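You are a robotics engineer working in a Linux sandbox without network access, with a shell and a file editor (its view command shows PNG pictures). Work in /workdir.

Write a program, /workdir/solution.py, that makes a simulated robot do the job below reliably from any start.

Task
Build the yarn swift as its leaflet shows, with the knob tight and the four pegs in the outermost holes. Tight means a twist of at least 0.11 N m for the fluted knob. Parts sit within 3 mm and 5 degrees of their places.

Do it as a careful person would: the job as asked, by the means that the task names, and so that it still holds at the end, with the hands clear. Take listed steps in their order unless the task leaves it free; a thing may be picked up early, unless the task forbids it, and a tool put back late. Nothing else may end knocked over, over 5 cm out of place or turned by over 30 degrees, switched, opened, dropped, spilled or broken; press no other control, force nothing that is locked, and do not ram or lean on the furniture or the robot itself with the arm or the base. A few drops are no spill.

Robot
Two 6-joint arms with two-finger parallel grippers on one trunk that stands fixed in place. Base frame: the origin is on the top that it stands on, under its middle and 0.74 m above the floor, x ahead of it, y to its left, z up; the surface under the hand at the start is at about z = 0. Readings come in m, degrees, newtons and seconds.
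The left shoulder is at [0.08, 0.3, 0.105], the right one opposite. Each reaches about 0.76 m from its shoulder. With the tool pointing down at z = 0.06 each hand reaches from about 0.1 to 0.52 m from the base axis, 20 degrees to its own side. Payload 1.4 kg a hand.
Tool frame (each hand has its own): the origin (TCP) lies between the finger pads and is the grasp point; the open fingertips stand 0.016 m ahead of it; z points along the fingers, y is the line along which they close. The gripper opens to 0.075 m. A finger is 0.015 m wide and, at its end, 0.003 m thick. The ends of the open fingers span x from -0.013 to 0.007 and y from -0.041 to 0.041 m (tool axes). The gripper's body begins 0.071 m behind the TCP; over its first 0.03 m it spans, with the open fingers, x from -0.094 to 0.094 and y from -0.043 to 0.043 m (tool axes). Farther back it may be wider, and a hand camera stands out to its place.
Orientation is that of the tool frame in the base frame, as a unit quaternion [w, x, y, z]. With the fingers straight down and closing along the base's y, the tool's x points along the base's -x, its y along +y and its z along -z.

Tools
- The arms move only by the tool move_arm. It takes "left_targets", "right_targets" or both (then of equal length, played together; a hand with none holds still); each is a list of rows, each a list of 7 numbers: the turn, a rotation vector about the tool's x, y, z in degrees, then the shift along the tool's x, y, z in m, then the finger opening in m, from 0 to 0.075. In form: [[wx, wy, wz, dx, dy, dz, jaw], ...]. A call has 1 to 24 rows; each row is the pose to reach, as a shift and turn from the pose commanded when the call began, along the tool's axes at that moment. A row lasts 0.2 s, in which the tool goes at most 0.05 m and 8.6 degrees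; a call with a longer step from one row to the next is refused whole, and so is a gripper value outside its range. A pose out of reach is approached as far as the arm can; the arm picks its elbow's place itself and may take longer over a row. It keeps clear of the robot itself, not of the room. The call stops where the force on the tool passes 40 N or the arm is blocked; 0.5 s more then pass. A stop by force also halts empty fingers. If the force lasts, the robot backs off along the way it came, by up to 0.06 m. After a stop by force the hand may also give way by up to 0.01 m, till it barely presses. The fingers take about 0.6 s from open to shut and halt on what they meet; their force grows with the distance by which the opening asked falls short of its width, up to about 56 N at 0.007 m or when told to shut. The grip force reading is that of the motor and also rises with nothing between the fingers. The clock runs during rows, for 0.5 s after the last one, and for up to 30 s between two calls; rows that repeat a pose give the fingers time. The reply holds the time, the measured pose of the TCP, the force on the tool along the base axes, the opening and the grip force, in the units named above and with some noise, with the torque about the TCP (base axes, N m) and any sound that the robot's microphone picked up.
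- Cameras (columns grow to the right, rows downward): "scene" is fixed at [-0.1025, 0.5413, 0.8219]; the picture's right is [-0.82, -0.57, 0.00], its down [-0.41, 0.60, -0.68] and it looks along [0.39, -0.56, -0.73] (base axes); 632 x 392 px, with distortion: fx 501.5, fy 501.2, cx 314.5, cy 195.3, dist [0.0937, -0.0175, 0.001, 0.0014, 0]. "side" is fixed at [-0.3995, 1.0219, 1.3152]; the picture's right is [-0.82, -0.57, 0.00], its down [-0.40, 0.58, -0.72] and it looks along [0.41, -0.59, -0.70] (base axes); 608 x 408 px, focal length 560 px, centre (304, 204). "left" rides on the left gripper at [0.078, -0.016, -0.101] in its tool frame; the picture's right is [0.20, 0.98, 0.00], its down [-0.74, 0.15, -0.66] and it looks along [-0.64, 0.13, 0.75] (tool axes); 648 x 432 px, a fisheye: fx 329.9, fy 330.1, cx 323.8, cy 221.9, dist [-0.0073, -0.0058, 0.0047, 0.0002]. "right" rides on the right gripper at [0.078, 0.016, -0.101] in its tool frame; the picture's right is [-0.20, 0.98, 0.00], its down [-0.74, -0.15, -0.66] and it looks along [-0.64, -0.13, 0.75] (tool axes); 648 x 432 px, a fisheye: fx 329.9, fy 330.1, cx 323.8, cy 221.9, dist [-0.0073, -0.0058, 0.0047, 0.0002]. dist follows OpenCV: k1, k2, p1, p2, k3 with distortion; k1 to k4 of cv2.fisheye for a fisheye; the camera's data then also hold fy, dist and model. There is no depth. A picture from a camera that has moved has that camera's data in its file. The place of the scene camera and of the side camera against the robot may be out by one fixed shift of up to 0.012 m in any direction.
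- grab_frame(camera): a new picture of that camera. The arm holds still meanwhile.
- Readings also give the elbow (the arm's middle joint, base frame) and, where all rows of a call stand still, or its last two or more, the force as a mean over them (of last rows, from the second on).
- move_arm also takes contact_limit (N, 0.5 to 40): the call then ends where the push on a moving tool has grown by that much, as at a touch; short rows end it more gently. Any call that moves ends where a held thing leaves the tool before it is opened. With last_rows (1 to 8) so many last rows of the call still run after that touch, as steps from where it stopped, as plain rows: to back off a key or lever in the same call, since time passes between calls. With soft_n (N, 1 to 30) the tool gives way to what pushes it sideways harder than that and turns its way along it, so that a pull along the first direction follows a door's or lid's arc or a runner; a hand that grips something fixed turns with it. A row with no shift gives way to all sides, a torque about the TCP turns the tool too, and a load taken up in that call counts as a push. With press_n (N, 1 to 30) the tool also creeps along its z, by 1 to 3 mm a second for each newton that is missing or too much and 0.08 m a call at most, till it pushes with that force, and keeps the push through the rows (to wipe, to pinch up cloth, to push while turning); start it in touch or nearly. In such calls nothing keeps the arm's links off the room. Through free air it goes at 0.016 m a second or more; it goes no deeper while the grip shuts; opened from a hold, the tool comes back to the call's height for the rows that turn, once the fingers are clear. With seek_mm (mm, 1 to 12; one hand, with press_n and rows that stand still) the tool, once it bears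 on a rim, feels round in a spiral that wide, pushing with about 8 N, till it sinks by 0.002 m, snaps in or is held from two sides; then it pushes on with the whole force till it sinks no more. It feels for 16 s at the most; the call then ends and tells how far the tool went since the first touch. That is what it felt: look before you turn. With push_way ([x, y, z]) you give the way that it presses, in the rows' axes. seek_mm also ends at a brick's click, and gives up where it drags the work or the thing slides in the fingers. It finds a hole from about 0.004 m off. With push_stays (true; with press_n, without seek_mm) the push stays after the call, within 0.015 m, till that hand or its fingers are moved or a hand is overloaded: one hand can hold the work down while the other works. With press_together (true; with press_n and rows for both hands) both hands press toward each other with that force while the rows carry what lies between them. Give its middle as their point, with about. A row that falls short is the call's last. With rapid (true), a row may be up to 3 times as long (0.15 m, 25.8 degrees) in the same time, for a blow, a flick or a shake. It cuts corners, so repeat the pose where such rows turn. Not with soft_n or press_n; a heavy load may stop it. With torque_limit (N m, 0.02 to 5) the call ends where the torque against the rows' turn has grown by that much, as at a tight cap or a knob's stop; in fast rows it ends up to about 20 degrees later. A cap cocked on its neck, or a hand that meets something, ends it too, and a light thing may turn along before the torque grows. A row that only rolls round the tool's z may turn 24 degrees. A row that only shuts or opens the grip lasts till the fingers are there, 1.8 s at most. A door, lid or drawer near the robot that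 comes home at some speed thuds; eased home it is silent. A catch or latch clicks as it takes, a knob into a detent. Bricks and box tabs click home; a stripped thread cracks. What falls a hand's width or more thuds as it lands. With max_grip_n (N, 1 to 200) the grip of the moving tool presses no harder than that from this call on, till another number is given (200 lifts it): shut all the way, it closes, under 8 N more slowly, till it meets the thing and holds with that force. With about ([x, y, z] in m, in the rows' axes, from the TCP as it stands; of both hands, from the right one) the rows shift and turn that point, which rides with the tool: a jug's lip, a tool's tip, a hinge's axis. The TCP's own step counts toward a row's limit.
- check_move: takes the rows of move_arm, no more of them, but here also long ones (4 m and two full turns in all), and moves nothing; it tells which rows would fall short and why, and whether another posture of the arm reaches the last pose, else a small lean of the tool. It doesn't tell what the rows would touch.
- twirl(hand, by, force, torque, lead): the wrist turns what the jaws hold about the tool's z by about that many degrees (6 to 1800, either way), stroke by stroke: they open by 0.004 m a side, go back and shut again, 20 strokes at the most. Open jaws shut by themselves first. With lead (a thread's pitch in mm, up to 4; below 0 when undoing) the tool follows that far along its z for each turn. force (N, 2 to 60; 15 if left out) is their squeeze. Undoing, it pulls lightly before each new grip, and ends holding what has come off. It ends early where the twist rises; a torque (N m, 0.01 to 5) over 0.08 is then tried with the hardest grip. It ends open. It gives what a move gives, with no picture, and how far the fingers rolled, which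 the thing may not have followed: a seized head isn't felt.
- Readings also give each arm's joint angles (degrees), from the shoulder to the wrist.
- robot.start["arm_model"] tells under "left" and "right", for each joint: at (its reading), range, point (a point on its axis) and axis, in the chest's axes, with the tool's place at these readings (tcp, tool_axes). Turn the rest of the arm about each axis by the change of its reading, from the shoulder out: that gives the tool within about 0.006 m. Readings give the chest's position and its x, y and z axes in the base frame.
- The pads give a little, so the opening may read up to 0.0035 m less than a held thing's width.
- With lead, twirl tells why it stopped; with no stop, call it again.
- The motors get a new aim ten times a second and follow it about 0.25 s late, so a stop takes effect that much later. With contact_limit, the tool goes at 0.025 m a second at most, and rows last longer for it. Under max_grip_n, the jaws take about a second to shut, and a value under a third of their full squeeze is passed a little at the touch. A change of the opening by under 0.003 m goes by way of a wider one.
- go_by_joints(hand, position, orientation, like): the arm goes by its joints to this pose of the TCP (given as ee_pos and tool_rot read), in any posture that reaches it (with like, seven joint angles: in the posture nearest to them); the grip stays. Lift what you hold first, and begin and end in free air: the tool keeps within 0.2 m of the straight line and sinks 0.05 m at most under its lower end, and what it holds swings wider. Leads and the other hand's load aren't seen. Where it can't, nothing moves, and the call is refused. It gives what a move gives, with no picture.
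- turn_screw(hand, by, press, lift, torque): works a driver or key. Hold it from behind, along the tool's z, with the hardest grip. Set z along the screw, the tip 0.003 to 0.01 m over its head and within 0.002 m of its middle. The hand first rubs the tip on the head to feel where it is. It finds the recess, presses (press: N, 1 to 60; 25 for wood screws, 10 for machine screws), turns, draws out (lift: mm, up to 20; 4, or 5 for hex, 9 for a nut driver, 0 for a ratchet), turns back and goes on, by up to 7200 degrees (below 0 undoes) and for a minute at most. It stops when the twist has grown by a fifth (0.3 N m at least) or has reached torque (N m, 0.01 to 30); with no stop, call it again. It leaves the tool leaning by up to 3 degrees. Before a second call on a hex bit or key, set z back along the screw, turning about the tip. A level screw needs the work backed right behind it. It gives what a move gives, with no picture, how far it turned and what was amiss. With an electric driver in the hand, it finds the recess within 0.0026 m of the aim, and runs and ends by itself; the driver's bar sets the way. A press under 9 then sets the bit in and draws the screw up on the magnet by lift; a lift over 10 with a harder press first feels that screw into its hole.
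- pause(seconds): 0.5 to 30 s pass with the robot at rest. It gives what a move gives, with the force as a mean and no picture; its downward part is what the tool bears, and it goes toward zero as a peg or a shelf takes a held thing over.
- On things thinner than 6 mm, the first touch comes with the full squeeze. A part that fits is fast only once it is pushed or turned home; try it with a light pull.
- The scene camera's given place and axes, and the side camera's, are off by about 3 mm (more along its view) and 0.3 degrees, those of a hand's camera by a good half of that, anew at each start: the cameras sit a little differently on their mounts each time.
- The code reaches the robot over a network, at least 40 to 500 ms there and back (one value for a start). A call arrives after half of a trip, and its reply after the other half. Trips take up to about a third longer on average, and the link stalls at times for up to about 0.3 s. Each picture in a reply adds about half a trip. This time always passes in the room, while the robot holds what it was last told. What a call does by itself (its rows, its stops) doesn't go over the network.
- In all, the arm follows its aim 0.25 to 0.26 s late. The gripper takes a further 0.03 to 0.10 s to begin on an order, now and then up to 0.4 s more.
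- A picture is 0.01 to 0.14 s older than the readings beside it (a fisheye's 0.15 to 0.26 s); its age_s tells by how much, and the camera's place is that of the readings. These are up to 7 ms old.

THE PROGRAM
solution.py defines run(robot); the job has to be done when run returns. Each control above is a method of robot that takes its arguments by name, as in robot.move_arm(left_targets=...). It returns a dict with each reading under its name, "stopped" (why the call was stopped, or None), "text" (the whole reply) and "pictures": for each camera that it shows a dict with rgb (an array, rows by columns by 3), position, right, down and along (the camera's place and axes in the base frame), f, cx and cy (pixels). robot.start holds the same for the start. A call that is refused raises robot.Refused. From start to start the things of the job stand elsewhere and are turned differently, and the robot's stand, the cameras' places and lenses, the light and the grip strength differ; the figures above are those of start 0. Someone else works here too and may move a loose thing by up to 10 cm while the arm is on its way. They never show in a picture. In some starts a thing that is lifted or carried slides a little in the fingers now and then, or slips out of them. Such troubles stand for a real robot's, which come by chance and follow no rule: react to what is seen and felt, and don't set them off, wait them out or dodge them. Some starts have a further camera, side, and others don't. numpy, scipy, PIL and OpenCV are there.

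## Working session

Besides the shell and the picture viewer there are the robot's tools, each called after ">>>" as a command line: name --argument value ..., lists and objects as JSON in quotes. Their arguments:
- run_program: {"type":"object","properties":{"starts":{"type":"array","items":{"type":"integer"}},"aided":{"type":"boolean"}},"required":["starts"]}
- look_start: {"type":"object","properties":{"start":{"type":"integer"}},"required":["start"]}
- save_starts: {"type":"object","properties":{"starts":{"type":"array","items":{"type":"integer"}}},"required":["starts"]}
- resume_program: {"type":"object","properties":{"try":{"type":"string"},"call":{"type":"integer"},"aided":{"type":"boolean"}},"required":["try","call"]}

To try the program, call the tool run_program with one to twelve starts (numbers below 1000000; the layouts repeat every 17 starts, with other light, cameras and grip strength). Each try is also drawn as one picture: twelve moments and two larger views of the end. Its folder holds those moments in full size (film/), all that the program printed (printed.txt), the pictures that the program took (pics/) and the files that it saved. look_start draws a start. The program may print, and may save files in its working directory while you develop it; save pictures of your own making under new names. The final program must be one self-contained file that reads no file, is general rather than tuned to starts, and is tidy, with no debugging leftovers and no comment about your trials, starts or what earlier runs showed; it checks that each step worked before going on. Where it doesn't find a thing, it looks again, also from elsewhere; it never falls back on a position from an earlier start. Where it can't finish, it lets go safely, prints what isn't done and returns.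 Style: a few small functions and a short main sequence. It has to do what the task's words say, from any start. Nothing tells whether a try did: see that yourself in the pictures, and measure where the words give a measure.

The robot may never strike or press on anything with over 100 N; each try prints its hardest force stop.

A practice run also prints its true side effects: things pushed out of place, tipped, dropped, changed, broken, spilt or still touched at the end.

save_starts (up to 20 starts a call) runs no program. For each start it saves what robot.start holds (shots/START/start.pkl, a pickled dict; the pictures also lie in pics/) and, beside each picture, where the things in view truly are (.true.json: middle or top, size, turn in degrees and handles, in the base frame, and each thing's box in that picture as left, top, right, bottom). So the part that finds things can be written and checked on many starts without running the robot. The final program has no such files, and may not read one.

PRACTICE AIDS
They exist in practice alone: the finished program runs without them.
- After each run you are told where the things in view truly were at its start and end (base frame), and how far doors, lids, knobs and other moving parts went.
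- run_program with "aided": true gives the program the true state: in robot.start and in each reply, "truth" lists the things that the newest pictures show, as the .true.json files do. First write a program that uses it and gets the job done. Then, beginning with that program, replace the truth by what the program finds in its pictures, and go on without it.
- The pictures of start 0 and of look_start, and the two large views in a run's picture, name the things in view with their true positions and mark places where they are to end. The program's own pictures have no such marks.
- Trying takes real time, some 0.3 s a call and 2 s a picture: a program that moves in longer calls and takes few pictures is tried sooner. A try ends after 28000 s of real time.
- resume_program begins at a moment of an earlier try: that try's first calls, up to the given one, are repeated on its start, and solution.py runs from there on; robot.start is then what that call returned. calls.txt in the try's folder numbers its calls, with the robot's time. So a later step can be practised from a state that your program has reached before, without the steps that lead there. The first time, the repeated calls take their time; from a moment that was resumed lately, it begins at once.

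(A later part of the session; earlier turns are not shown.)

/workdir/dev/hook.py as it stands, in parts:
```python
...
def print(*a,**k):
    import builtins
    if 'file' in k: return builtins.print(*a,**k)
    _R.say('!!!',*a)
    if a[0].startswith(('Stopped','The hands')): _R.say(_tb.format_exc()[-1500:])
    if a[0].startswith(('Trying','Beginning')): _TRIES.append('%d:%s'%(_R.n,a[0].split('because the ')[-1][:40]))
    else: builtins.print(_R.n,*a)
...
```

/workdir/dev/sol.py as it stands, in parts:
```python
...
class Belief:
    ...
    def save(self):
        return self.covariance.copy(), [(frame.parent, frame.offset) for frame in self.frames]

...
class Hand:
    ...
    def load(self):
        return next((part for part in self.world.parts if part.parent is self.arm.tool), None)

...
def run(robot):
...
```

>>> run_program --starts '[3009,3010,3011,3012,3013,3014,3015,3016,3017,3018,3019,3020]'

```text
start 3009: the program ran to its end; ended at 884 s after 494 calls; force stops 0; side effects: none; picture: runs/051_start3009/film.png
truly, at the start (base frame, m): swift foot middle [0.279, -0.151, 0.045], turned 93.0 degrees; thick spacer middle [0.135, -0.175, 0.011], turned -39.0 degrees; nylon washer middle [0.151, -0.067, 0.004], turned 127.0 degrees; lower swift arm middle [0.444, 0.27, 0.01], turned 180.0 degrees; upper swift arm middle [0.389, -0.4, 0.01], turned -168.0 degrees; swift peg middle [0.124, 0.064, 0.072], turned -92.0 degrees; swift peg middle [0.169, 0.063, 0.072], turned -92.0 degrees; swift peg middle [0.214, 0.062, 0.072], turned -92.0 degrees; swift peg middle [0.259, 0.06, 0.072], turned -92.0 degrees; fluted knob middle [0.437, -0.215, 0.013], turned -81.0 degrees; tulip bloom middle [0.35, 0.4, 0.02], turned -90.0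 degrees; tulip bloom middle [0.4, 0.475, 0.02], turned -90.0 degrees; tulip bloom middle [0.25, 0.4, 0.02], turned -90.0 degrees; tulip bloom middle [0.3, 0.475, 0.02], turned -90.0 degrees; tulip bloom middle [0.2, 0.475, 0.02], turned -90.0 degrees; leaflet middle [0.601, -0.067, 0.133], turned -90.0 degrees
truly, at the end (base frame, m): swift foot middle [0.275, -0.146, 0.045], turned 77.0 degrees; thick spacer middle [0.275, -0.146, 0.037], turned -57.0 degrees; nylon washer middle [0.275, -0.146, 0.072], turned 118.0 degrees; lower swift arm middle [0.275, -0.146, 0.058], turned 75.0 degrees; upper swift arm middle [0.275, -0.146, 0.058], turned 165.0 degrees; swift peg middle [0.328, 0.047, 0.116], turned -90.0 degrees; swift peg middle [0.082, -0.093, 0.116], turned 15.0 degrees; swift peg middle [0.222, -0.339, 0.116], turned -134.0 degrees; swift peg middle [0.467, -0.199, 0.116], turned -98.0 degrees; fluted knob middle [0.275, -0.146, 0.09], turned -59.0 degrees; tulip bloom middle [0.2, 0.475, 0.02], turned -90.0 degrees; tulip bloom middle [0.25, 0.4, 0.02], turned -90.0 degrees; tulip bloom middle [0.3, 0.475, 0.02], turned -90.0 degrees; tulip bloom middle [0.35, 0.4, 0.02], turned -90.0 degrees; soil pad middle [0.195, 0.7, 0.026], turned -90.0 degrees; tulip bloom middle [0.4, 0.475, 0.02], turned -90.0 degrees
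Trying again, because the left arm was stopped (stopped in row 2 (left hand): the held thing left the tool; the commanded pose is now the measured one).
Trying again, because the lower arm does not lie well in the hand.
The yarn swift is built.

start 3010: the program ran to its end; ended at 903 s after 510 calls; force stops 0; side effects: none; picture: runs/051_start3010/film.png
truly, at the start (base frame, m): swift foot middle [0.409, -0.296, 0.045], turned -7.0 degrees; thick spacer middle [0.169, -0.431, 0.011], turned 58.0 degrees; nylon washer middle [0.29, -0.471, 0.004], turned -108.0 degrees; lower swift arm middle [0.308, -0.024, 0.01], turned 2.0 degrees; upper swift arm middle [0.227, -0.532, 0.01], turned 179.0 degrees; swift peg middle [0.182, -0.151, 0.072], turned -89.0 degrees; swift peg middle [0.227, -0.15, 0.072], turned -89.0 degrees; swift peg middle [0.272, -0.15, 0.072], turned -89.0 degrees; swift peg middle [0.317, -0.149, 0.072], turned -89.0 degrees; fluted knob middle [0.279, -0.343, 0.013], turned 45.0 degrees; tulip bloom middle [0.35, 0.225, 0.02], turned -90.0 degrees; tulip bloom middle [0.45, 0.225, 0.02], turned -90.0 degrees; tulip bloom middle [0.4, 0.15, 0.02], turned -90.0 degrees; clay planter middle [0.37, 0.45, 0.023], turned -90.0 degrees; tulip bloom middle [0.25, 0.225, 0.02], turned -90.0 degrees; tulip bloom middle [0.3, 0.15, 0.02], turned -90.0 degrees
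truly, at the end (base frame, m): swift foot middle [0.35, -0.33, 0.045], turned -11.0 degrees; thick spacer middle [0.35, -0.329, 0.037], turned 129.0 degrees; nylon washer middle [0.35, -0.33, 0.072], turned 11.0 degrees; lower swift arm middle [0.35, -0.329, 0.058], turned 50.0 degrees; upper swift arm middle [0.35, -0.329, 0.058], turned -39.0 degrees; swift peg middle [0.479, -0.176, 0.116], turned -144.0 degrees; swift peg middle [0.221, -0.483, 0.116], turned -115.0 degrees; swift peg middle [0.504, -0.456, 0.116], turned -54.0 degrees; fluted knob middle [0.35, -0.33, 0.09], turned 25.0 degrees; soil pad middle [0.245, 0.45, 0.026], turned -90.0 degrees; crochet toadstool middle [0.235, 0.675, 0.04], turned -90.0 degrees; tulip stem middle [0.276, 0.673, 0.074], turned -90.0 degrees; tulip stem middle [0.321, 0.674, 0.074], turned -90.0 degrees; clay planter middle [0.37, 0.45, 0.023], turned -90.0 degrees; tulip stem middle [0.359, 0.676, 0.074], turned -90.0 degrees; stem block middle [0.34, 0.675, 0.015], turned -90.0 degrees
Trying again, because the knob is not where it was.
Beginning the step anew, because no hand can bring the knob to its place.
The yarn swift is built.

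start 3011: the program ran to its end; ended at 1007 s after 512 calls; force stops 0; side effects: none; picture: runs/051_start3011/film.png
truly, at the start (base frame, m): swift foot middle [0.408, -0.046, 0.045], turned -117.0 degrees; thick spacer middle [0.399, -0.2, 0.011], turned -107.0 degrees; nylon washer middle [0.325, -0.215, 0.004], turned 68.0 degrees; lower swift arm middle [0.364, 0.295, 0.01], turned -3.0 degrees; upper swift arm middle [0.375, -0.319, 0.01], turned 173.0 degrees; swift peg middle [0.247, 0.167, 0.072], turned -104.0 degrees; swift peg middle [0.291, 0.156, 0.072], turned -104.0 degrees; swift peg middle [0.334, 0.145, 0.072], turned -104.0 degrees; swift peg middle [0.378, 0.134, 0.072], turned -104.0 degrees; fluted knob middle [0.26, 0.022, 0.013], turned 84.0 degrees; tulip bloom middle [0.4, 0.45, 0.02], turned -90.0 degrees; peg block middle [0.313, 0.151, 0.012], turned -104.0 degrees; tulip bloom middle [0.3, 0.45, 0.02], turned -90.0 degrees; tulip bloom middle [0.35, 0.525, 0.02], turned -90.0 degrees; tulip bloom middle [0.45, 0.525, 0.02], turned -90.0 degrees; tulip bloom middle [0.25, 0.525, 0.02], turned -90.0 degrees
truly, at the end (base frame, m): swift foot middle [0.375, -0.018, 0.045], turned -113.0 degrees; thick spacer middle [0.375, -0.018, 0.037], turned -102.0 degrees; nylon washer middle [0.375, -0.018, 0.072], turned 71.0 degrees; lower swift arm middle [0.375, -0.019, 0.058], turned -41.0 degrees; upper swift arm middle [0.375, -0.019, 0.058], turned -130.0 degrees; swift peg middle [0.525, -0.15, 0.116], turned -145.0 degrees; swift peg middle [0.246, -0.172, 0.116], turned -115.0 degrees; swift peg middle [0.504, 0.134, 0.116], turned -115.0 degrees; swift peg middle [0.224, 0.112, 0.116], turned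 -56.0 degrees; fluted knob middle [0.375, -0.018, 0.09], turned 64.0 degrees; tulip bloom middle [0.25, 0.525, 0.02], turned -90.0 degrees; tulip bloom middle [0.3, 0.45, 0.02], turned -90.0 degrees; tulip bloom middle [0.35, 0.525, 0.02], turned -90.0 degrees; tulip bloom middle [0.4, 0.45, 0.02], turned -90.0 degrees; soil pad middle [0.245, 0.75, 0.026], turned -90.0 degrees; tulip bloom middle [0.45, 0.525, 0.02], turned -90.0 degrees
The yarn swift is built.

start 3012: the program ran to its end; ended at 974 s after 523 calls; force stops 0; side effects: none; picture: runs/051_start3012/film.png
truly, at the start (base frame, m): swift foot middle [0.346, 0.014, 0.045], turned 105.0 degrees; thick spacer middle [0.164, -0.011, 0.011], turned 8.0 degrees; nylon washer middle [0.156, 0.152, 0.004], turned -91.0 degrees; lower swift arm middle [0.5, 0.386, 0.01], turned -167.0 degrees; upper swift arm middle [0.356, -0.223, 0.01], turned -2.0 degrees; swift peg middle [0.235, 0.161, 0.072], turned -76.0 degrees; swift peg middle [0.279, 0.172, 0.072], turned -76.0 degrees; swift peg middle [0.323, 0.183, 0.072], turned -76.0 degrees; swift peg middle [0.366, 0.193, 0.072], turned -76.0 degrees; fluted knob middle [0.497, 0.27, 0.013], turned -127.0 degrees; peg block middle [0.301, 0.177, 0.012], turned -76.0 degrees; tulip bloom middle [0.4, 0.55, 0.02], turned -90.0 degrees; tulip bloom middle [0.3, 0.55, 0.02], turned -90.0 degrees; leaflet middle [0.644, 0.08, 0.133], turned -90.0 degrees; tulip bloom middle [0.35, 0.625, 0.02], turned -90.0 degrees; tulip bloom middle [0.45, 0.625, 0.02], turned -90.0 degrees
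truly, at the end (base frame, m): swift foot middle [0.358, 0.005, 0.045], turned 108.0 degrees; thick spacer middle [0.357, 0.005, 0.037], turned 11.0 degrees; nylon washer middle [0.358, 0.005, 0.072], turned -103.0 degrees; lower swift arm middle [0.358, 0.005, 0.058], turned 143.0 degrees; upper swift arm middle [0.358, 0.005, 0.058], turned 53.0 degrees; swift peg middle [0.479, 0.164, 0.116], turned -22.0 degrees; swift peg middle [0.517, -0.116, 0.116], turned -112.0 degrees; swift peg middle [0.199, 0.126, 0.116], turned -142.0 degrees; swift peg middle [0.237, -0.155, 0.116], turned -142.0 degrees; fluted knob middle [0.358, 0.005, 0.09], turned -179.0 degrees; tulip bloom middle [0.3, 0.55, 0.02], turned -90.0 degrees; tulip bloom middle [0.25, 0.625, 0.02], turned -90.0 degrees; tulip bloom middle [0.35, 0.625, 0.02], turned -90.0 degrees; tulip bloom middle [0.4, 0.55, 0.02], turned -90.0 degrees; peg block middle [0.3, 0.177, 0.012], turned -76.0 degrees; tulip bloom middle [0.45, 0.625, 0.02], turned -90.0 degrees
Trying again, because the right arm was stopped (stopped in row 6 (right hand): the held thing left the tool; the commanded pose is now the measured one).
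Trying again, because the knob is not where it was.
The yarn swift is built.

start 3013: the program ran to its end; ended at 924 s after 429 calls; force stops 0; side effects: none; picture: runs/051_start3013/film.png
truly, at the start (base frame, m): swift foot middle [0.297, 0.186, 0.045], turned -17.0 degrees; thick spacer middle [0.194, 0.029, 0.011], turned 165.0 degrees; nylon washer middle [0.329, 0.05, 0.004], turned -93.0 degrees; lower swift arm middle [0.484, 0.338, 0.01], turned 94.0 degrees; upper swift arm middle [0.28, -0.103, 0.01], turned 4.0 degrees; swift peg middle [0.266, 0.394, 0.072], turned -95.0 degrees; swift peg middle [0.311, 0.39, 0.072], turned -95.0 degrees; swift peg middle [0.356, 0.386, 0.072], turned -95.0 degrees; swift peg middle [0.401, 0.382, 0.072], turned -95.0 degrees; fluted knob middle [0.431, -0.207, 0.013], turned 115.0 degrees; tulip bloom middle [0.25, 0.725, 0.02], turned -90.0 degrees; tulip bloom middle [0.3, 0.65, 0.02], turned -90.0 degrees; tulip bloom middle [0.35, 0.725, 0.02], turned -90.0 degrees; tulip bloom middle [0.4, 0.65, 0.02], turned -90.0 degrees; tulip bloom middle [0.45, 0.725, 0.02], turned -90.0 degrees; peg block middle [0.333, 0.388, 0.012], turned -95.0 degrees
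truly, at the end (base frame, m): swift foot middle [0.298, 0.187, 0.045], turned -18.0 degrees; thick spacer middle [0.297, 0.187, 0.037], turned 164.0 degrees; nylon washer middle [0.298, 0.188, 0.072], turned -77.0 degrees; lower swift arm middle [0.297, 0.187, 0.058], turned 36.0 degrees; upper swift arm middle [0.297, 0.187, 0.058], turned -55.0 degrees; swift peg middle [0.181, 0.35, 0.116], turned -69.0 degrees; swift peg middle [0.136, 0.07, 0.116], turned -129.0 degrees; swift peg middle [0.46, 0.305, 0.116], turned -99.0 degrees; swift peg middle [0.413, 0.024, 0.116], turned -130.0 degrees; fluted knob middle [0.298, 0.187, 0.09], turned 117.0 degrees; tulip bloom middle [0.3, 0.65, 0.02], turned -90.0 degrees; peg block middle [0.333, 0.388, 0.012], turned -95.0 degrees; tulip bloom middle [0.25, 0.725, 0.02], turned -90.0 degrees; tulip bloom middle [0.4, 0.65, 0.02], turned -90.0 degrees; tulip bloom middle [0.35, 0.725, 0.02], turned -90.0 degrees; tulip bloom middle [0.45, 0.725, 0.02], turned -90.0 degrees
The yarn swift is built.

start 3014: the program ran to its end; ended at 959 s after 476 calls; force stops 0; side effects: none; picture: runs/051_start3014/film.png
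truly, at the start (base frame, m): swift foot middle [0.261, -0.03, 0.045], turned -18.0 degrees; thick spacer middle [0.415, -0.093, 0.011], turned 52.0 degrees; nylon washer middle [0.483, -0.123, 0.004], turned 105.0 degrees; lower swift arm middle [0.139, 0.237, 0.01], turned 45.0 degrees; upper swift arm middle [0.488, -0.244, 0.01], turned 51.0 degrees; swift peg middle [0.138, 0.065, 0.072], turned -36.0 degrees; swift peg middle [0.165, 0.101, 0.072], turned -36.0 degrees; swift peg middle [0.192, 0.137, 0.072], turned -36.0 degrees; swift peg middle [0.218, 0.173, 0.072], turned -36.0 degrees; fluted knob middle [0.365, -0.225, 0.013], turned 35.0 degrees; leaflet middle [0.492, 0.157, 0.133], turned -38.0 degrees; peg block middle [0.178, 0.119, 0.012], turned -36.0 degrees; tulip bloom middle [0.0, 0.354, 0.02], turned -45.0 degrees; tulip bloom middle [-0.018, 0.442, 0.02], turned -45.0 degrees; tulip bloom middle [-0.071, 0.283, 0.02], turned -45.0 degrees; tulip bloom middle [-0.088, 0.371, 0.02], turned -45.0 degrees
truly, at the end (base frame, m): swift foot middle [0.207, -0.126, 0.045], turned -22.0 degrees; thick spacer middle [0.207, -0.126, 0.037], turned 62.0 degrees; nylon washer middle [0.207, -0.126, 0.072], turned 73.0 degrees; lower swift arm middle [0.207, -0.126, 0.058], turned -6.0 degrees; upper swift arm middle [0.207, -0.126, 0.058], turned 85.0 degrees; swift peg middle [0.225, 0.074, 0.116], turned -35.0 degrees; swift peg middle [0.405, -0.147, 0.116], turned -51.0 degrees; swift peg middle [0.188, -0.325, 0.116], turned -80.0 degrees; swift peg middle [0.008, -0.105, 0.116], turned -21.0 degrees; fluted knob middle [0.207, -0.126, 0.09], turned 12.0 degrees; tulip bloom middle [-0.018, 0.442, 0.02], turned -45.0 degrees; tulip bloom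 middle [0.0, 0.354, 0.02], turned -45.0 degrees; tulip bloom middle [-0.088, 0.371, 0.02], turned -45.0 degrees; tulip bloom middle [-0.071, 0.283, 0.02], turned -45.0 degrees; leaflet middle [-0.05, 0.727, 0.133], turned -45.0 degrees; peg block middle [0.178, 0.119, 0.012], turned -36.0 degrees
Trying again, because the knob had to be looked for.
Beginning the step anew, because no hand can bring the knob to its place.
The yarn swift is built.

start 3015: the program ran to its end; ended at 879 s after 465 calls; force stops 0; side effects: none; picture: runs/051_start3015/film.png
truly, at the start (base frame, m): swift foot middle [0.4, 0.031, 0.045], turned 44.0 degrees; thick spacer middle [0.232, 0.11, 0.011], turned -73.0 degrees; nylon washer middle [0.4, -0.23, 0.004], turned 154.0 degrees; lower swift arm middle [0.384, 0.338, 0.01], turned -178.0 degrees; upper swift arm middle [0.25, -0.137, 0.01], turned 4.0 degrees; swift peg middle [0.363, 0.195, 0.072], turned -88.0 degrees; swift peg middle [0.407, 0.197, 0.072], turned -88.0 degrees; swift peg middle [0.452, 0.198, 0.072], turned -88.0 degrees; swift peg middle [0.497, 0.2, 0.072], turned -88.0 degrees; fluted knob middle [0.18, -0.063, 0.013], turned -167.0 degrees; peg block middle [0.43, 0.197, 0.012], turned -88.0 degrees; tulip bloom middle [0.4, 0.55, 0.02], turned -90.0 degrees; tulip bloom middle [0.3, 0.55, 0.02], turned -90.0 degrees; leaflet middle [0.643, 0.057, 0.133], turned -90.0 degrees; tulip bloom middle [0.35, 0.625, 0.02], turned -90.0 degrees; tulip bloom middle [0.45, 0.625, 0.02], turned -90.0 degrees
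truly, at the end (base frame, m): swift foot middle [0.309, 0.081, 0.045], turned 47.0 degrees; thick spacer middle [0.309, 0.08, 0.037], turned -70.0 degrees; nylon washer middle [0.309, 0.081, 0.072], turned 158.0 degrees; lower swift arm middle [0.308, 0.081, 0.058], turned -160.0 degrees; upper swift arm middle [0.309, 0.081, 0.058], turned -69.0 degrees; swift peg middle [0.379, -0.107, 0.116], turned -174.0 degrees; swift peg middle [0.497, 0.148, 0.116], turned -116.0 degrees; swift peg middle [0.12, 0.013, 0.116], turned -111.0 degrees; swift peg middle [0.238, 0.268, 0.116], turned -85.0 degrees; fluted knob middle [0.309, 0.081, 0.09], turned -176.0 degrees; tulip bloom middle [0.3, 0.55, 0.02], turned -90.0 degrees; tulip bloom middle [0.25, 0.625, 0.02], turned -90.0 degrees; tulip bloom middle [0.35, 0.625, 0.02], turned -90.0 degrees; tulip bloom middle [0.4, 0.55, 0.02], turned -90.0 degrees; tulip bloom middle [0.45, 0.625, 0.02], turned -90.0 degrees; soil pad middle [0.245, 0.85, 0.026], turned -90.0 degrees
The yarn swift is built.

start 3016: the program ran to its end; ended at 804 s after 407 calls; force stops 0; side effects: none; picture: runs/051_start3016/film.png
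truly, at the start (base frame, m): swift foot middle [0.265, -0.014, 0.045], turned -67.0 degrees; thick spacer middle [0.278, -0.169, 0.011], turned -12.0 degrees; nylon washer middle [0.362, -0.205, 0.004], turned 21.0 degrees; lower swift arm middle [0.408, 0.359, 0.01], turned 4.0 degrees; upper swift arm middle [0.459, -0.185, 0.01], turned -88.0 degrees; swift peg middle [0.255, 0.175, 0.072], turned -93.0 degrees; swift peg middle [0.3, 0.172, 0.072], turned -93.0 degrees; swift peg middle [0.345, 0.17, 0.072], turned -93.0 degrees; swift peg middle [0.39, 0.167, 0.072], turned -93.0 degrees; fluted knob middle [0.346, -0.355, 0.013], turned -147.0 degrees; peg block middle [0.323, 0.171, 0.012], turned -93.0 degrees; tulip bloom middle [0.4, 0.45, 0.02], turned -90.0 degrees; tulip bloom middle [0.3, 0.45, 0.02], turned -90.0 degrees; tulip bloom middle [0.35, 0.525, 0.02], turned -90.0 degrees; tulip bloom middle [0.45, 0.525, 0.02], turned -90.0 degrees; tulip bloom middle [0.25, 0.525, 0.02], turned -90.0 degrees
truly, at the end (base frame, m): swift foot middle [0.267, -0.013, 0.045], turned -69.0 degrees; thick spacer middle [0.266, -0.013, 0.037], turned -17.0 degrees; nylon washer middle [0.266, -0.012, 0.072], turned 15.0 degrees; lower swift arm middle [0.266, -0.012, 0.058], turned -51.0 degrees; upper swift arm middle [0.266, -0.013, 0.058], turned 39.0 degrees; swift peg middle [0.393, -0.167, 0.116], turned -126.0 degrees; swift peg middle [0.111, -0.139, 0.116], turned 174.0 degrees; swift peg middle [0.422, 0.113, 0.116], turned -95.0 degrees; swift peg middle [0.14, 0.142, 0.116], turned -157.0 degrees; fluted knob middle [0.267, -0.013, 0.09], turned -141.0 degrees; tulip bloom middle [0.25, 0.525, 0.02], turned -90.0 degrees; tulip bloom middle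 [0.3, 0.45, 0.02], turned -90.0 degrees; tulip bloom middle [0.35, 0.525, 0.02], turned -90.0 degrees; tulip bloom middle [0.4, 0.45, 0.02], turned -90.0 degrees; tulip bloom middle [0.45, 0.525, 0.02], turned -90.0 degrees; peg block middle [0.322, 0.171, 0.012], turned -93.0 degrees
The yarn swift is built.

start 3017: the program ran to its end; ended at 794 s after 424 calls; force stops 0; side effects: none; picture: runs/051_start3017/film.png
truly, at the start (base frame, m): swift foot middle [0.324, -0.116, 0.045], turned 5.0 degrees; thick spacer middle [0.192, -0.181, 0.011], turned -3.0 degrees; nylon washer middle [0.113, -0.172, 0.004], turned 112.0 degrees; lower swift arm middle [0.333, 0.189, 0.01], turned 8.0 degrees; upper swift arm middle [0.391, -0.39, 0.01], turned 4.0 degrees; swift peg middle [0.281, 0.06, 0.072], turned -98.0 degrees; swift peg middle [0.326, 0.054, 0.072], turned -98.0 degrees; swift peg middle [0.37, 0.048, 0.072], turned -98.0 degrees; swift peg middle [0.415, 0.041, 0.072], turned -98.0 degrees; fluted knob middle [0.312, -0.283, 0.013], turned -67.0 degrees; tulip bloom middle [0.4, 0.35, 0.02], turned -90.0 degrees; tulip bloom middle [0.3, 0.35, 0.02], turned -90.0 degrees; tulip bloom middle [0.35, 0.425, 0.02], turned -90.0 degrees; tulip bloom middle [0.45, 0.425, 0.02], turned -90.0 degrees; tulip bloom middle [0.25, 0.425, 0.02], turned -90.0 degrees; leaflet middle [0.595, -0.122, 0.133], turned -90.0 degrees
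truly, at the end (base frame, m): swift foot middle [0.324, -0.116, 0.045], turned 5.0 degrees; thick spacer middle [0.324, -0.116, 0.037], turned 10.0 degrees; nylon washer middle [0.324, -0.116, 0.072], turned 111.0 degrees; lower swift arm middle [0.324, -0.116, 0.058], turned -45.0 degrees; upper swift arm middle [0.324, -0.116, 0.058], turned 46.0 degrees; swift peg middle [0.185, -0.259, 0.116], turned -148.0 degrees; swift peg middle [0.463, 0.028, 0.116], turned -89.0 degrees; swift peg middle [0.466, -0.256, 0.116], turned -120.0 degrees; swift peg middle [0.182, 0.025, 0.116], turned -106.0 degrees; fluted knob middle [0.324, -0.116, 0.09], turned -60.0 degrees; tulip bloom middle [0.25, 0.425, 0.02], turned -90.0 degrees; soil pad middle [0.245, 0.65, 0.026], turned -90.0 degrees; tulip bloom middle [0.35, 0.425, 0.02], turned -90.0 degrees; tulip bloom middle [0.3, 0.35, 0.02], turned -90.0 degrees; clay planter middle [0.37, 0.65, 0.023], turned -90.0 degrees; tulip bloom middle [0.4, 0.35, 0.02], turned -90.0 degrees
The yarn swift is built.

start 3018: the program ran to its end; ended at 776 s after 423 calls; force stops 0; side effects: none; picture: runs/051_start3018/film.png
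truly, at the start (base frame, m): swift foot middle [0.384, 0.199, 0.045], turned -97.0 degrees; thick spacer middle [0.165, 0.17, 0.011], turned -151.0 degrees; nylon washer middle [0.316, 0.022, 0.004], turned 84.0 degrees; lower swift arm middle [0.45, 0.531, 0.01], turned 12.0 degrees; upper swift arm middle [0.256, -0.139, 0.01], turned -18.0 degrees; swift peg middle [0.332, 0.372, 0.072], turned -99.0 degrees; swift peg middle [0.376, 0.365, 0.072], turned -99.0 degrees; swift peg middle [0.421, 0.358, 0.072], turned -90.0 degrees; swift peg middle [0.465, 0.351, 0.072], turned -99.0 degrees; fluted knob middle [0.222, 0.267, 0.013], turned -161.0 degrees; tulip bloom middle [0.3, 0.65, 0.02], turned -90.0 degrees; tulip bloom middle [0.25, 0.725, 0.02], turned -90.0 degrees; tulip bloom middle [0.35, 0.725, 0.02], turned -90.0 degrees; tulip bloom middle [0.4, 0.65, 0.02], turned -90.0 degrees; tulip bloom middle [0.45, 0.725, 0.02], turned -90.0 degrees; soil pad middle [0.245, 0.95, 0.026], turned -90.0 degrees
truly, at the end (base frame, m): swift foot middle [0.346, 0.215, 0.045], turned -93.0 degrees; thick spacer middle [0.346, 0.215, 0.037], turned -147.0 degrees; nylon washer middle [0.346, 0.215, 0.072], turned 89.0 degrees; lower swift arm middle [0.346, 0.215, 0.058], turned -56.0 degrees; upper swift arm middle [0.346, 0.215, 0.058], turned 34.0 degrees; swift peg middle [0.459, 0.05, 0.116], turned -161.0 degrees; swift peg middle [0.18, 0.102, 0.116], turned -103.0 degrees; swift peg middle [0.233, 0.38, 0.116], turned -70.0 degrees; swift peg middle [0.511, 0.327, 0.116], turned -102.0 degrees; fluted knob middle [0.346, 0.215, 0.09], turned 173.0 degrees; peg block middle [0.397, 0.362, 0.012], turned -99.0 degrees; tulip bloom middle [0.4,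 0.65, 0.02], turned -90.0 degrees; tulip bloom middle [0.45, 0.725, 0.02], turned -90.0 degrees
The yarn swift is built.

start 3019: the program ran to its end; ended at 834 s after 448 calls; force stops 0; side effects: none; picture: runs/051_start3019/film.png
truly, at the start (base frame, m): swift foot middle [0.405, 0.001, 0.045], turned -12.0 degrees; thick spacer middle [0.324, -0.194, 0.011], turned -100.0 degrees; nylon washer middle [0.24, 0.002, 0.004], turned -131.0 degrees; lower swift arm middle [0.366, 0.294, 0.01], turned -8.0 degrees; upper swift arm middle [0.414, -0.366, 0.01], turned 0.0 degrees; swift peg middle [0.306, 0.154, 0.072], turned -90.0 degrees; swift peg middle [0.351, 0.153, 0.072], turned -90.0 degrees; swift peg middle [0.396, 0.153, 0.072], turned -90.0 degrees; swift peg middle [0.441, 0.153, 0.072], turned -90.0 degrees; fluted knob middle [0.403, -0.2, 0.013], turned 136.0 degrees; peg block middle [0.374, 0.153, 0.012], turned -90.0 degrees; tulip bloom middle [0.4, 0.45, 0.02], turned -90.0 degrees; tulip bloom middle [0.3, 0.45, 0.02], turned -90.0 degrees; tulip bloom middle [0.35, 0.525, 0.02], turned -90.0 degrees; tulip bloom middle [0.45, 0.525, 0.02], turned -90.0 degrees; tulip bloom middle [0.25, 0.525, 0.02], turned -90.0 degrees
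truly, at the end (base frame, m): swift foot middle [0.356, 0.033, 0.045], turned -64.0 degrees; thick spacer middle [0.356, 0.033, 0.037], turned -152.0 degrees; nylon washer middle [0.356, 0.033, 0.072], turned -133.0 degrees; lower swift arm middle [0.356, 0.033, 0.058], turned -48.0 degrees; upper swift arm middle [0.356, 0.033, 0.058], turned 42.0 degrees; swift peg middle [0.489, -0.116, 0.116], turned -109.0 degrees; swift peg middle [0.206, -0.1, 0.116], turned 146.0 degrees; swift peg middle [0.222, 0.181, 0.116], turned -92.0 degrees; swift peg middle [0.505, 0.166, 0.116], turned -123.0 degrees; fluted knob middle [0.356, 0.033, 0.09], turned 135.0 degrees; tulip bloom middle [0.25, 0.525, 0.02], turned -90.0 degrees; tulip bloom middle [0.3, 0.45, 0.02], turned -90.0 degrees; tulip bloom middle [0.35, 0.525, 0.02], turned -90.0 degrees; tulip bloom middle [0.4, 0.45, 0.02], turned -90.0 degrees; soil pad middle [0.245, 0.75, 0.026], turned -90.0 degrees; tulip bloom middle [0.45, 0.525, 0.02], turned -90.0 degrees
The yarn swift is built.

start 3020: the program ran to its end; ended at 848 s after 438 calls; force stops 0; side effects: none; picture: runs/051_start3020/film.png
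truly, at the start (base frame, m): swift foot middle [0.227, 0.0, 0.045], turned 176.0 degrees; thick spacer middle [0.194, -0.211, 0.011], turned 31.0 degrees; nylon washer middle [0.206, -0.134, 0.004], turned 72.0 degrees; lower swift arm middle [0.417, 0.286, 0.01], turned 4.0 degrees; upper swift arm middle [0.414, -0.219, 0.01], turned -96.0 degrees; swift peg middle [0.319, 0.139, 0.072], turned -82.0 degrees; swift peg middle [0.363, 0.145, 0.072], turned -82.0 degrees; swift peg middle [0.408, 0.152, 0.072], turned -82.0 degrees; swift peg middle [0.452, 0.159, 0.072], turned -82.0 degrees; fluted knob middle [0.504, -0.158, 0.013], turned -52.0 degrees; tulip bloom middle [0.4, 0.45, 0.02], turned -90.0 degrees; peg block middle [0.386, 0.149, 0.012], turned -82.0 degrees; tulip bloom middle [0.3, 0.45, 0.02], turned -90.0 degrees; tulip bloom middle [0.35, 0.525, 0.02], turned -90.0 degrees; tulip bloom middle [0.45, 0.525, 0.02], turned -90.0 degrees; tulip bloom middle [0.25, 0.525, 0.02], turned -90.0 degrees
truly, at the end (base frame, m): swift foot middle [0.223, 0.041, 0.045], turned 170.0 degrees; thick spacer middle [0.224, 0.041, 0.037], turned 100.0 degrees; nylon washer middle [0.224, 0.04, 0.072], turned 51.0 degrees; lower swift arm middle [0.224, 0.041, 0.058], turned -112.0 degrees; upper swift arm middle [0.224, 0.041, 0.058], turned -23.0 degrees; swift peg middle [0.149, -0.144, 0.116], turned -82.0 degrees; swift peg middle [0.408, -0.036, 0.116], turned -96.0 degrees; swift peg middle [0.039, 0.118, 0.116], turned 173.0 degrees; swift peg middle [0.298, 0.226, 0.116], turned -82.0 degrees; tulip bloom middle [0.25, 0.525, 0.02], turned -90.0 degrees; tulip bloom middle [0.3, 0.45, 0.02], turned -90.0 degrees; tulip bloom middle [0.35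, 0.525, 0.02], turned -90.0 degrees; tulip bloom middle [0.4, 0.45, 0.02], turned -90.0 degrees; soil pad middle [0.245, 0.75, 0.026], turned -90.0 degrees; tulip bloom middle [0.45, 0.525, 0.02], turned -90.0 degrees; clay planter middle [0.37, 0.75, 0.023], turned -90.0 degrees
Trying again, because the knob is not where it was.
The yarn swift is built.
```

View /workdir/runs/051_start3010/film.png

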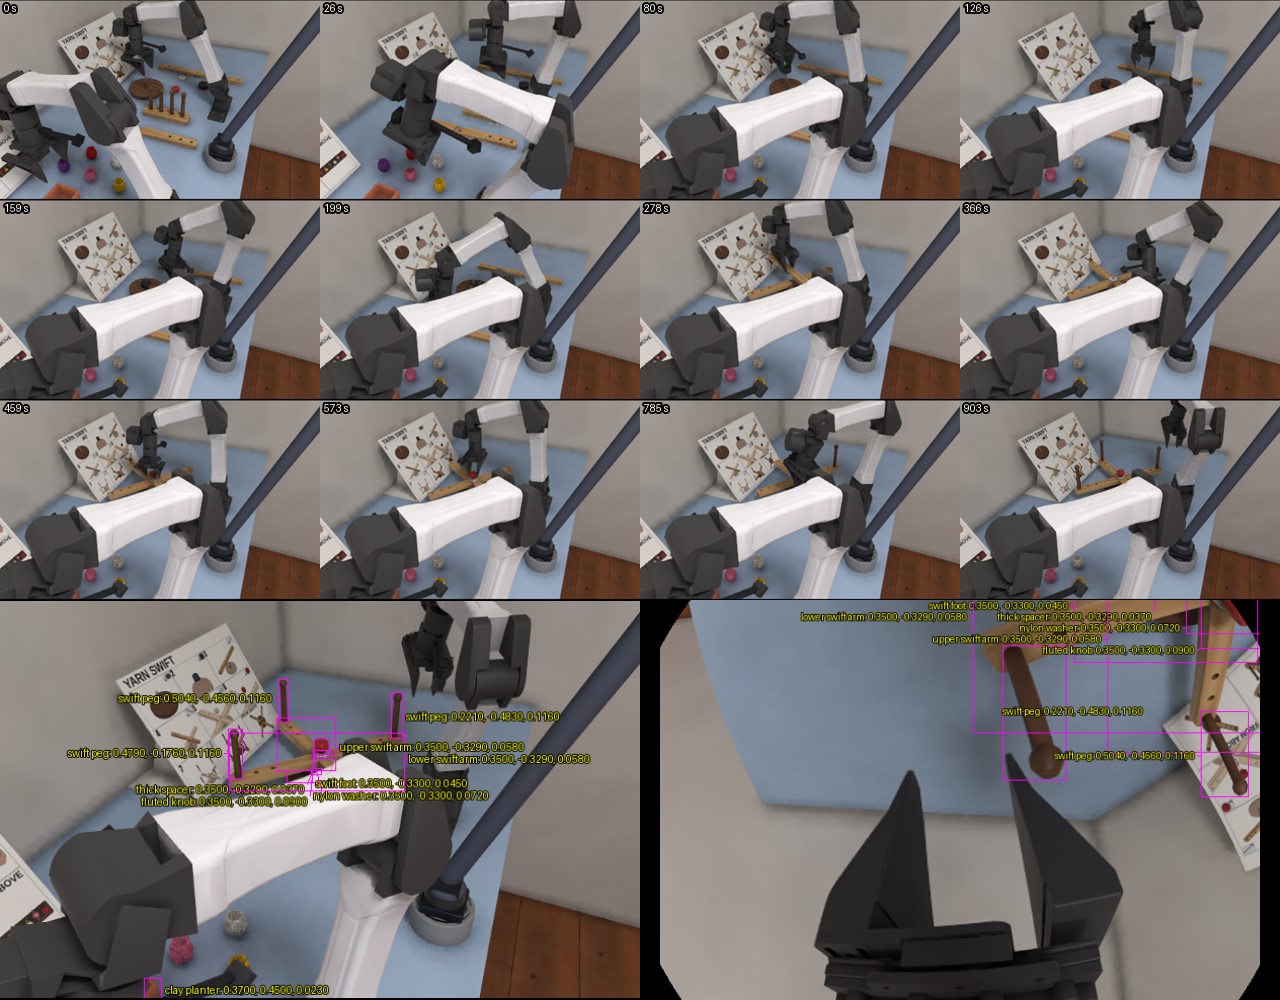

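View /workdir/runs/051_start3020/film.png

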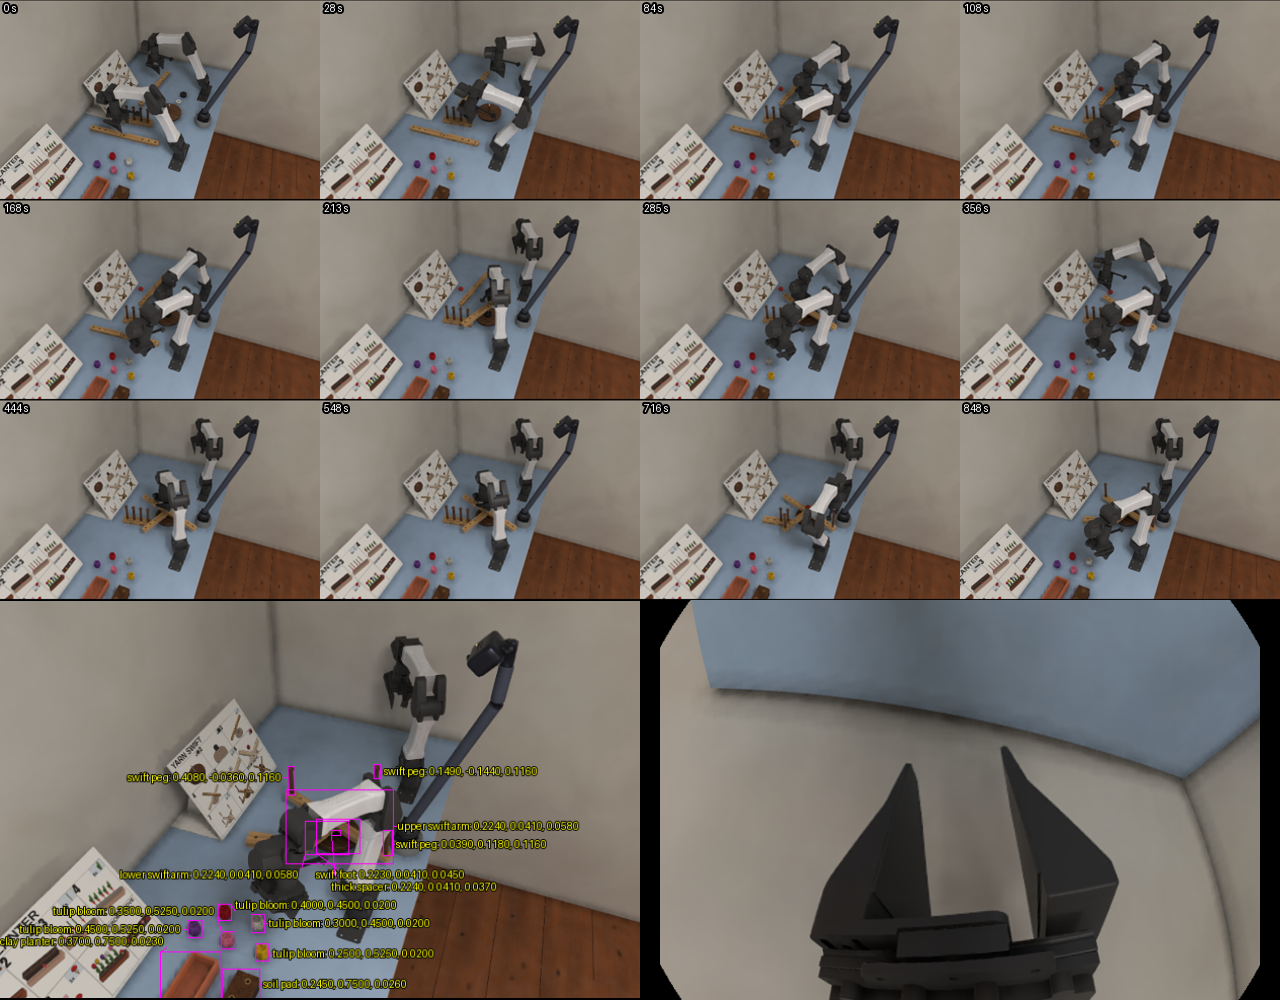

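```bash
cd /workdir; cmp solution.py runs/051_start3020/solution.py && cmp solution.py dev/versions/v13.py && echo "tested file = final file"; for s in 3010 3020 3009 3012 3014; do echo $s; ls runs/051_start$s/pics/*.png | tail -4; ls runs/051_start$s/film | tr '\n' ' '; echo; done; ls runs | grep _start30
```

```text
tested file = final file
3010
runs/051_start3010/pics/548_right.png
runs/051_start3010/pics/551_right.png
runs/051_start3010/pics/553_right.png
runs/051_start3010/pics/557_right.png
00_0s.png 01_26s.png 02_80s.png 03_126s.png 04_159s.png 05_199s.png 06_278s.png 07_366s.png 08_459s.png 09_573s.png 10_785s.png 11_903s.png 
3020
runs/051_start3020/pics/473_right.png
runs/051_start3020/pics/476_right.png
runs/051_start3020/pics/478_right.png
runs/051_start3020/pics/483_right.png
00_0s.png 01_28s.png 02_84s.png 03_108s.png 04_168s.png 05_213s.png 06_285s.png 07_356s.png 08_444s.png 09_548s.png 10_716s.png 11_848s.png 
3009
runs/051_start3009/pics/531_right.png
runs/051_start3009/pics/537_right.png
runs/051_start3009/pics/539_right.png
runs/051_start3009/pics/543_right.png
00_0s.png 01_38s.png 02_83s.png 03_124s.png 04_161s.png 05_227s.png 06_283s.png 07_397s.png 08_492s.png 09_677s.png 10_795s.png 11_884s.png 
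3012
runs/051_start3012/pics/556_left.png
runs/051_start3012/pics/563_left.png
runs/051_start3012/pics/565_left.png
runs/051_start3012/pics/569_left.png
00_0s.png 01_26s.png 02_78s.png 03_143s.png 04_181s.png 05_237s.png 06_295s.png 07_374s.png 08_470s.png 09_655s.png 10_812s.png 11_974s.png 
3014
runs/051_start3014/pics/515_right.png
runs/051_start3014/pics/518_right.png
runs/051_start3014/pics/520_right.png
runs/051_start3014/pics/524_right.png
00_0s.png 01_27s.png 02_89s.png 03_115s.png 04_150s.png 05_230s.png 06_292s.png 07_418s.png 08_522s.png 09_652s.png 10_895s.png 11_959s.png 
018_start30
051_start3009
051_start3010
051_start3011
051_start3012
051_start3013
051_start3014
051_start3015
051_start3016
051_start3017
051_start3018
051_start3019
051_start3020
```

```bash
cd /workdir/dev; cat > t_end.py <<'E'
import json,glob,os,sys,numpy as np,cv2
from PIL import Image,ImageDraw
def project(pic,p):
    d=np.array(p)-pic['position']; c=np.array([d@np.array(pic[k]) for k in('right','down','along')])
    if c[2]<0.03: return None
    th=np.arctan2(np.hypot(*c[:2]),c[2]); return np.array([pic['cx'],pic['cy']])+pic['f']*th*c[:2]/np.hypot(*c[:2])
def last(run,p,n):
    out=[]
    for f in sorted(glob.glob(run+'/pics/*_left.png')+glob.glob(run+'/pics/*_right.png'))[::-1]:
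        pic=json.load(open(f[:-3]+'json')); u=project(pic,p)
        if u is not None and 60<u[0]<590 and 40<u[1]<390:
            im=Image.open(f).convert('RGB'); d=ImageDraw.Draw(im); d.ellipse([u[0]-45,u[1]-45,u[0]+45,u[1]+45],outline='yellow'); d.text((5,5),run[-4:]+' '+os.path.basename(f),fill='yellow'); out.append(im)
            if len(out)==n: break
    return out
ims=last('/workdir/runs/051_start3010',[0.196,-0.202,0.075],2)+last('/workdir/runs/051_start3020',[0.224,0.041,0.09],2)
M=Image.new('RGB',(1296,864))
for k,im in enumerate(ims): M.paste(im,(648*(k%2),432*(k//2)))
M.save('/tmp/end.png')
E
python t_end.py
```

```text
(no output)
```

View /tmp/end.png

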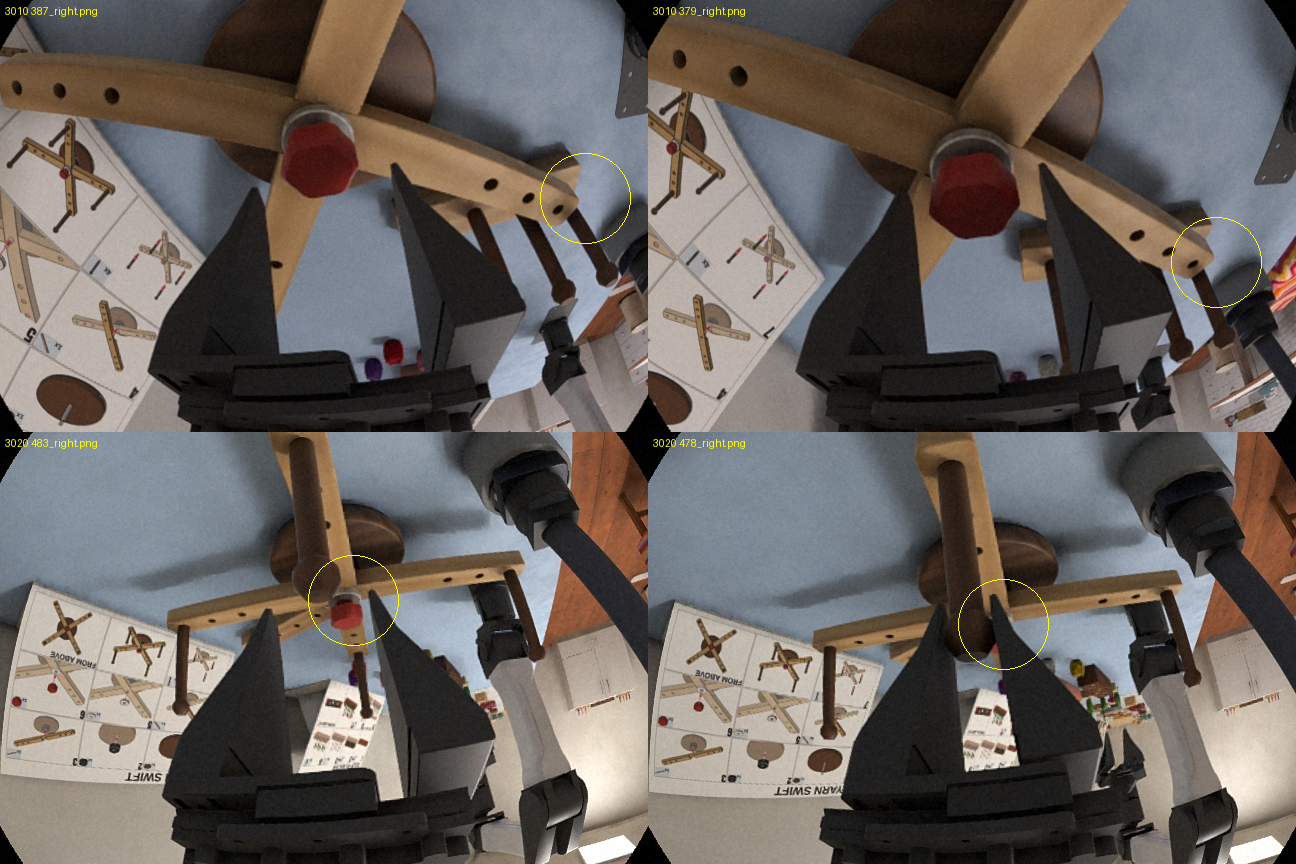

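```bash
cd /workdir/dev; python - <<'E'
import glob,os
from PIL import Image,ImageDraw
fs=[f for f in sorted(glob.glob('/workdir/runs/051_start3010/pics/*.png')) if int(os.path.basename(f)[:3])>387]
print([os.path.basename(f)[:-4] for f in fs])
sel=fs[-12:]
M=Image.new('RGB',(1728,864))
for k,f in enumerate(sel):
    im=Image.open(f).convert('RGB').resize((432,288)); ImageDraw.Draw(im).text((5,5),os.path.basename(f),fill='yellow'); M.paste(im,(432*(k%4),288*(k//4)))
M.save('/tmp/end.png')
E
```

```text
['389_right', '391_right', '397_right', '399_right', '405_right', '409_right', '412_right', '416_right', '418_right', '420_right', '429_right', '431_right', '433_right', '440_right', '442_right', '448_right', '455_right', '457_right', '461_right', '463_right', '466_right', '471_right', '473_right', '479_right', '486_right', '488_right', '492_right', '494_right', '496_right', '503_right', '505_right', '511_right', '520_right', '522_right', '530_right', '540_right', '542_right', '548_right', '551_right', '553_right', '557_right']
```

View /tmp/end.png

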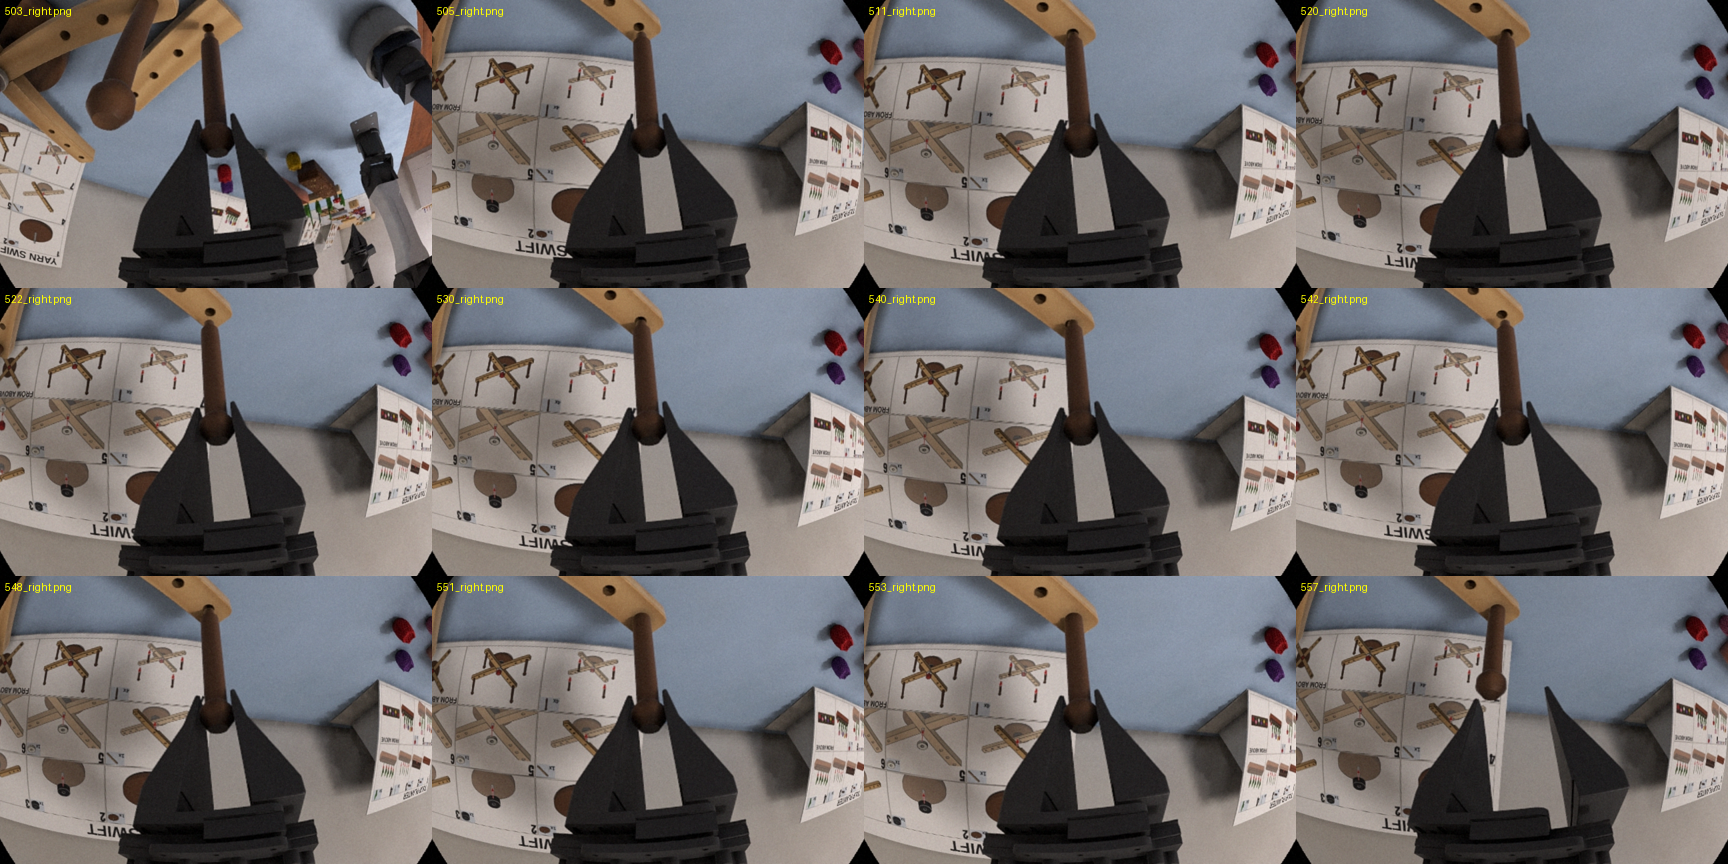

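```bash
cd /workdir/dev; python - <<'E'
import glob,os,json
from PIL import Image,ImageDraw
fs=[f'/workdir/runs/051_start3010/pics/{n}_right.png' for n in (405,412,416,420,448,457,461,479,486,488,492,494)]
M=Image.new('RGB',(1728,864))
for k,f in enumerate(fs):
    p=json.load(open(f[:-3]+'json'))['position']
    im=Image.open(f).convert('RGB').resize((432,288)); ImageDraw.Draw(im).text((5,275),os.path.basename(f)+' cam %.2f %.2f'%tuple(p[:2]),fill='yellow'); M.paste(im,(432*(k%4),288*(k//4)))
M.save('/tmp/end.png')
E
```

```text
(no output)
```

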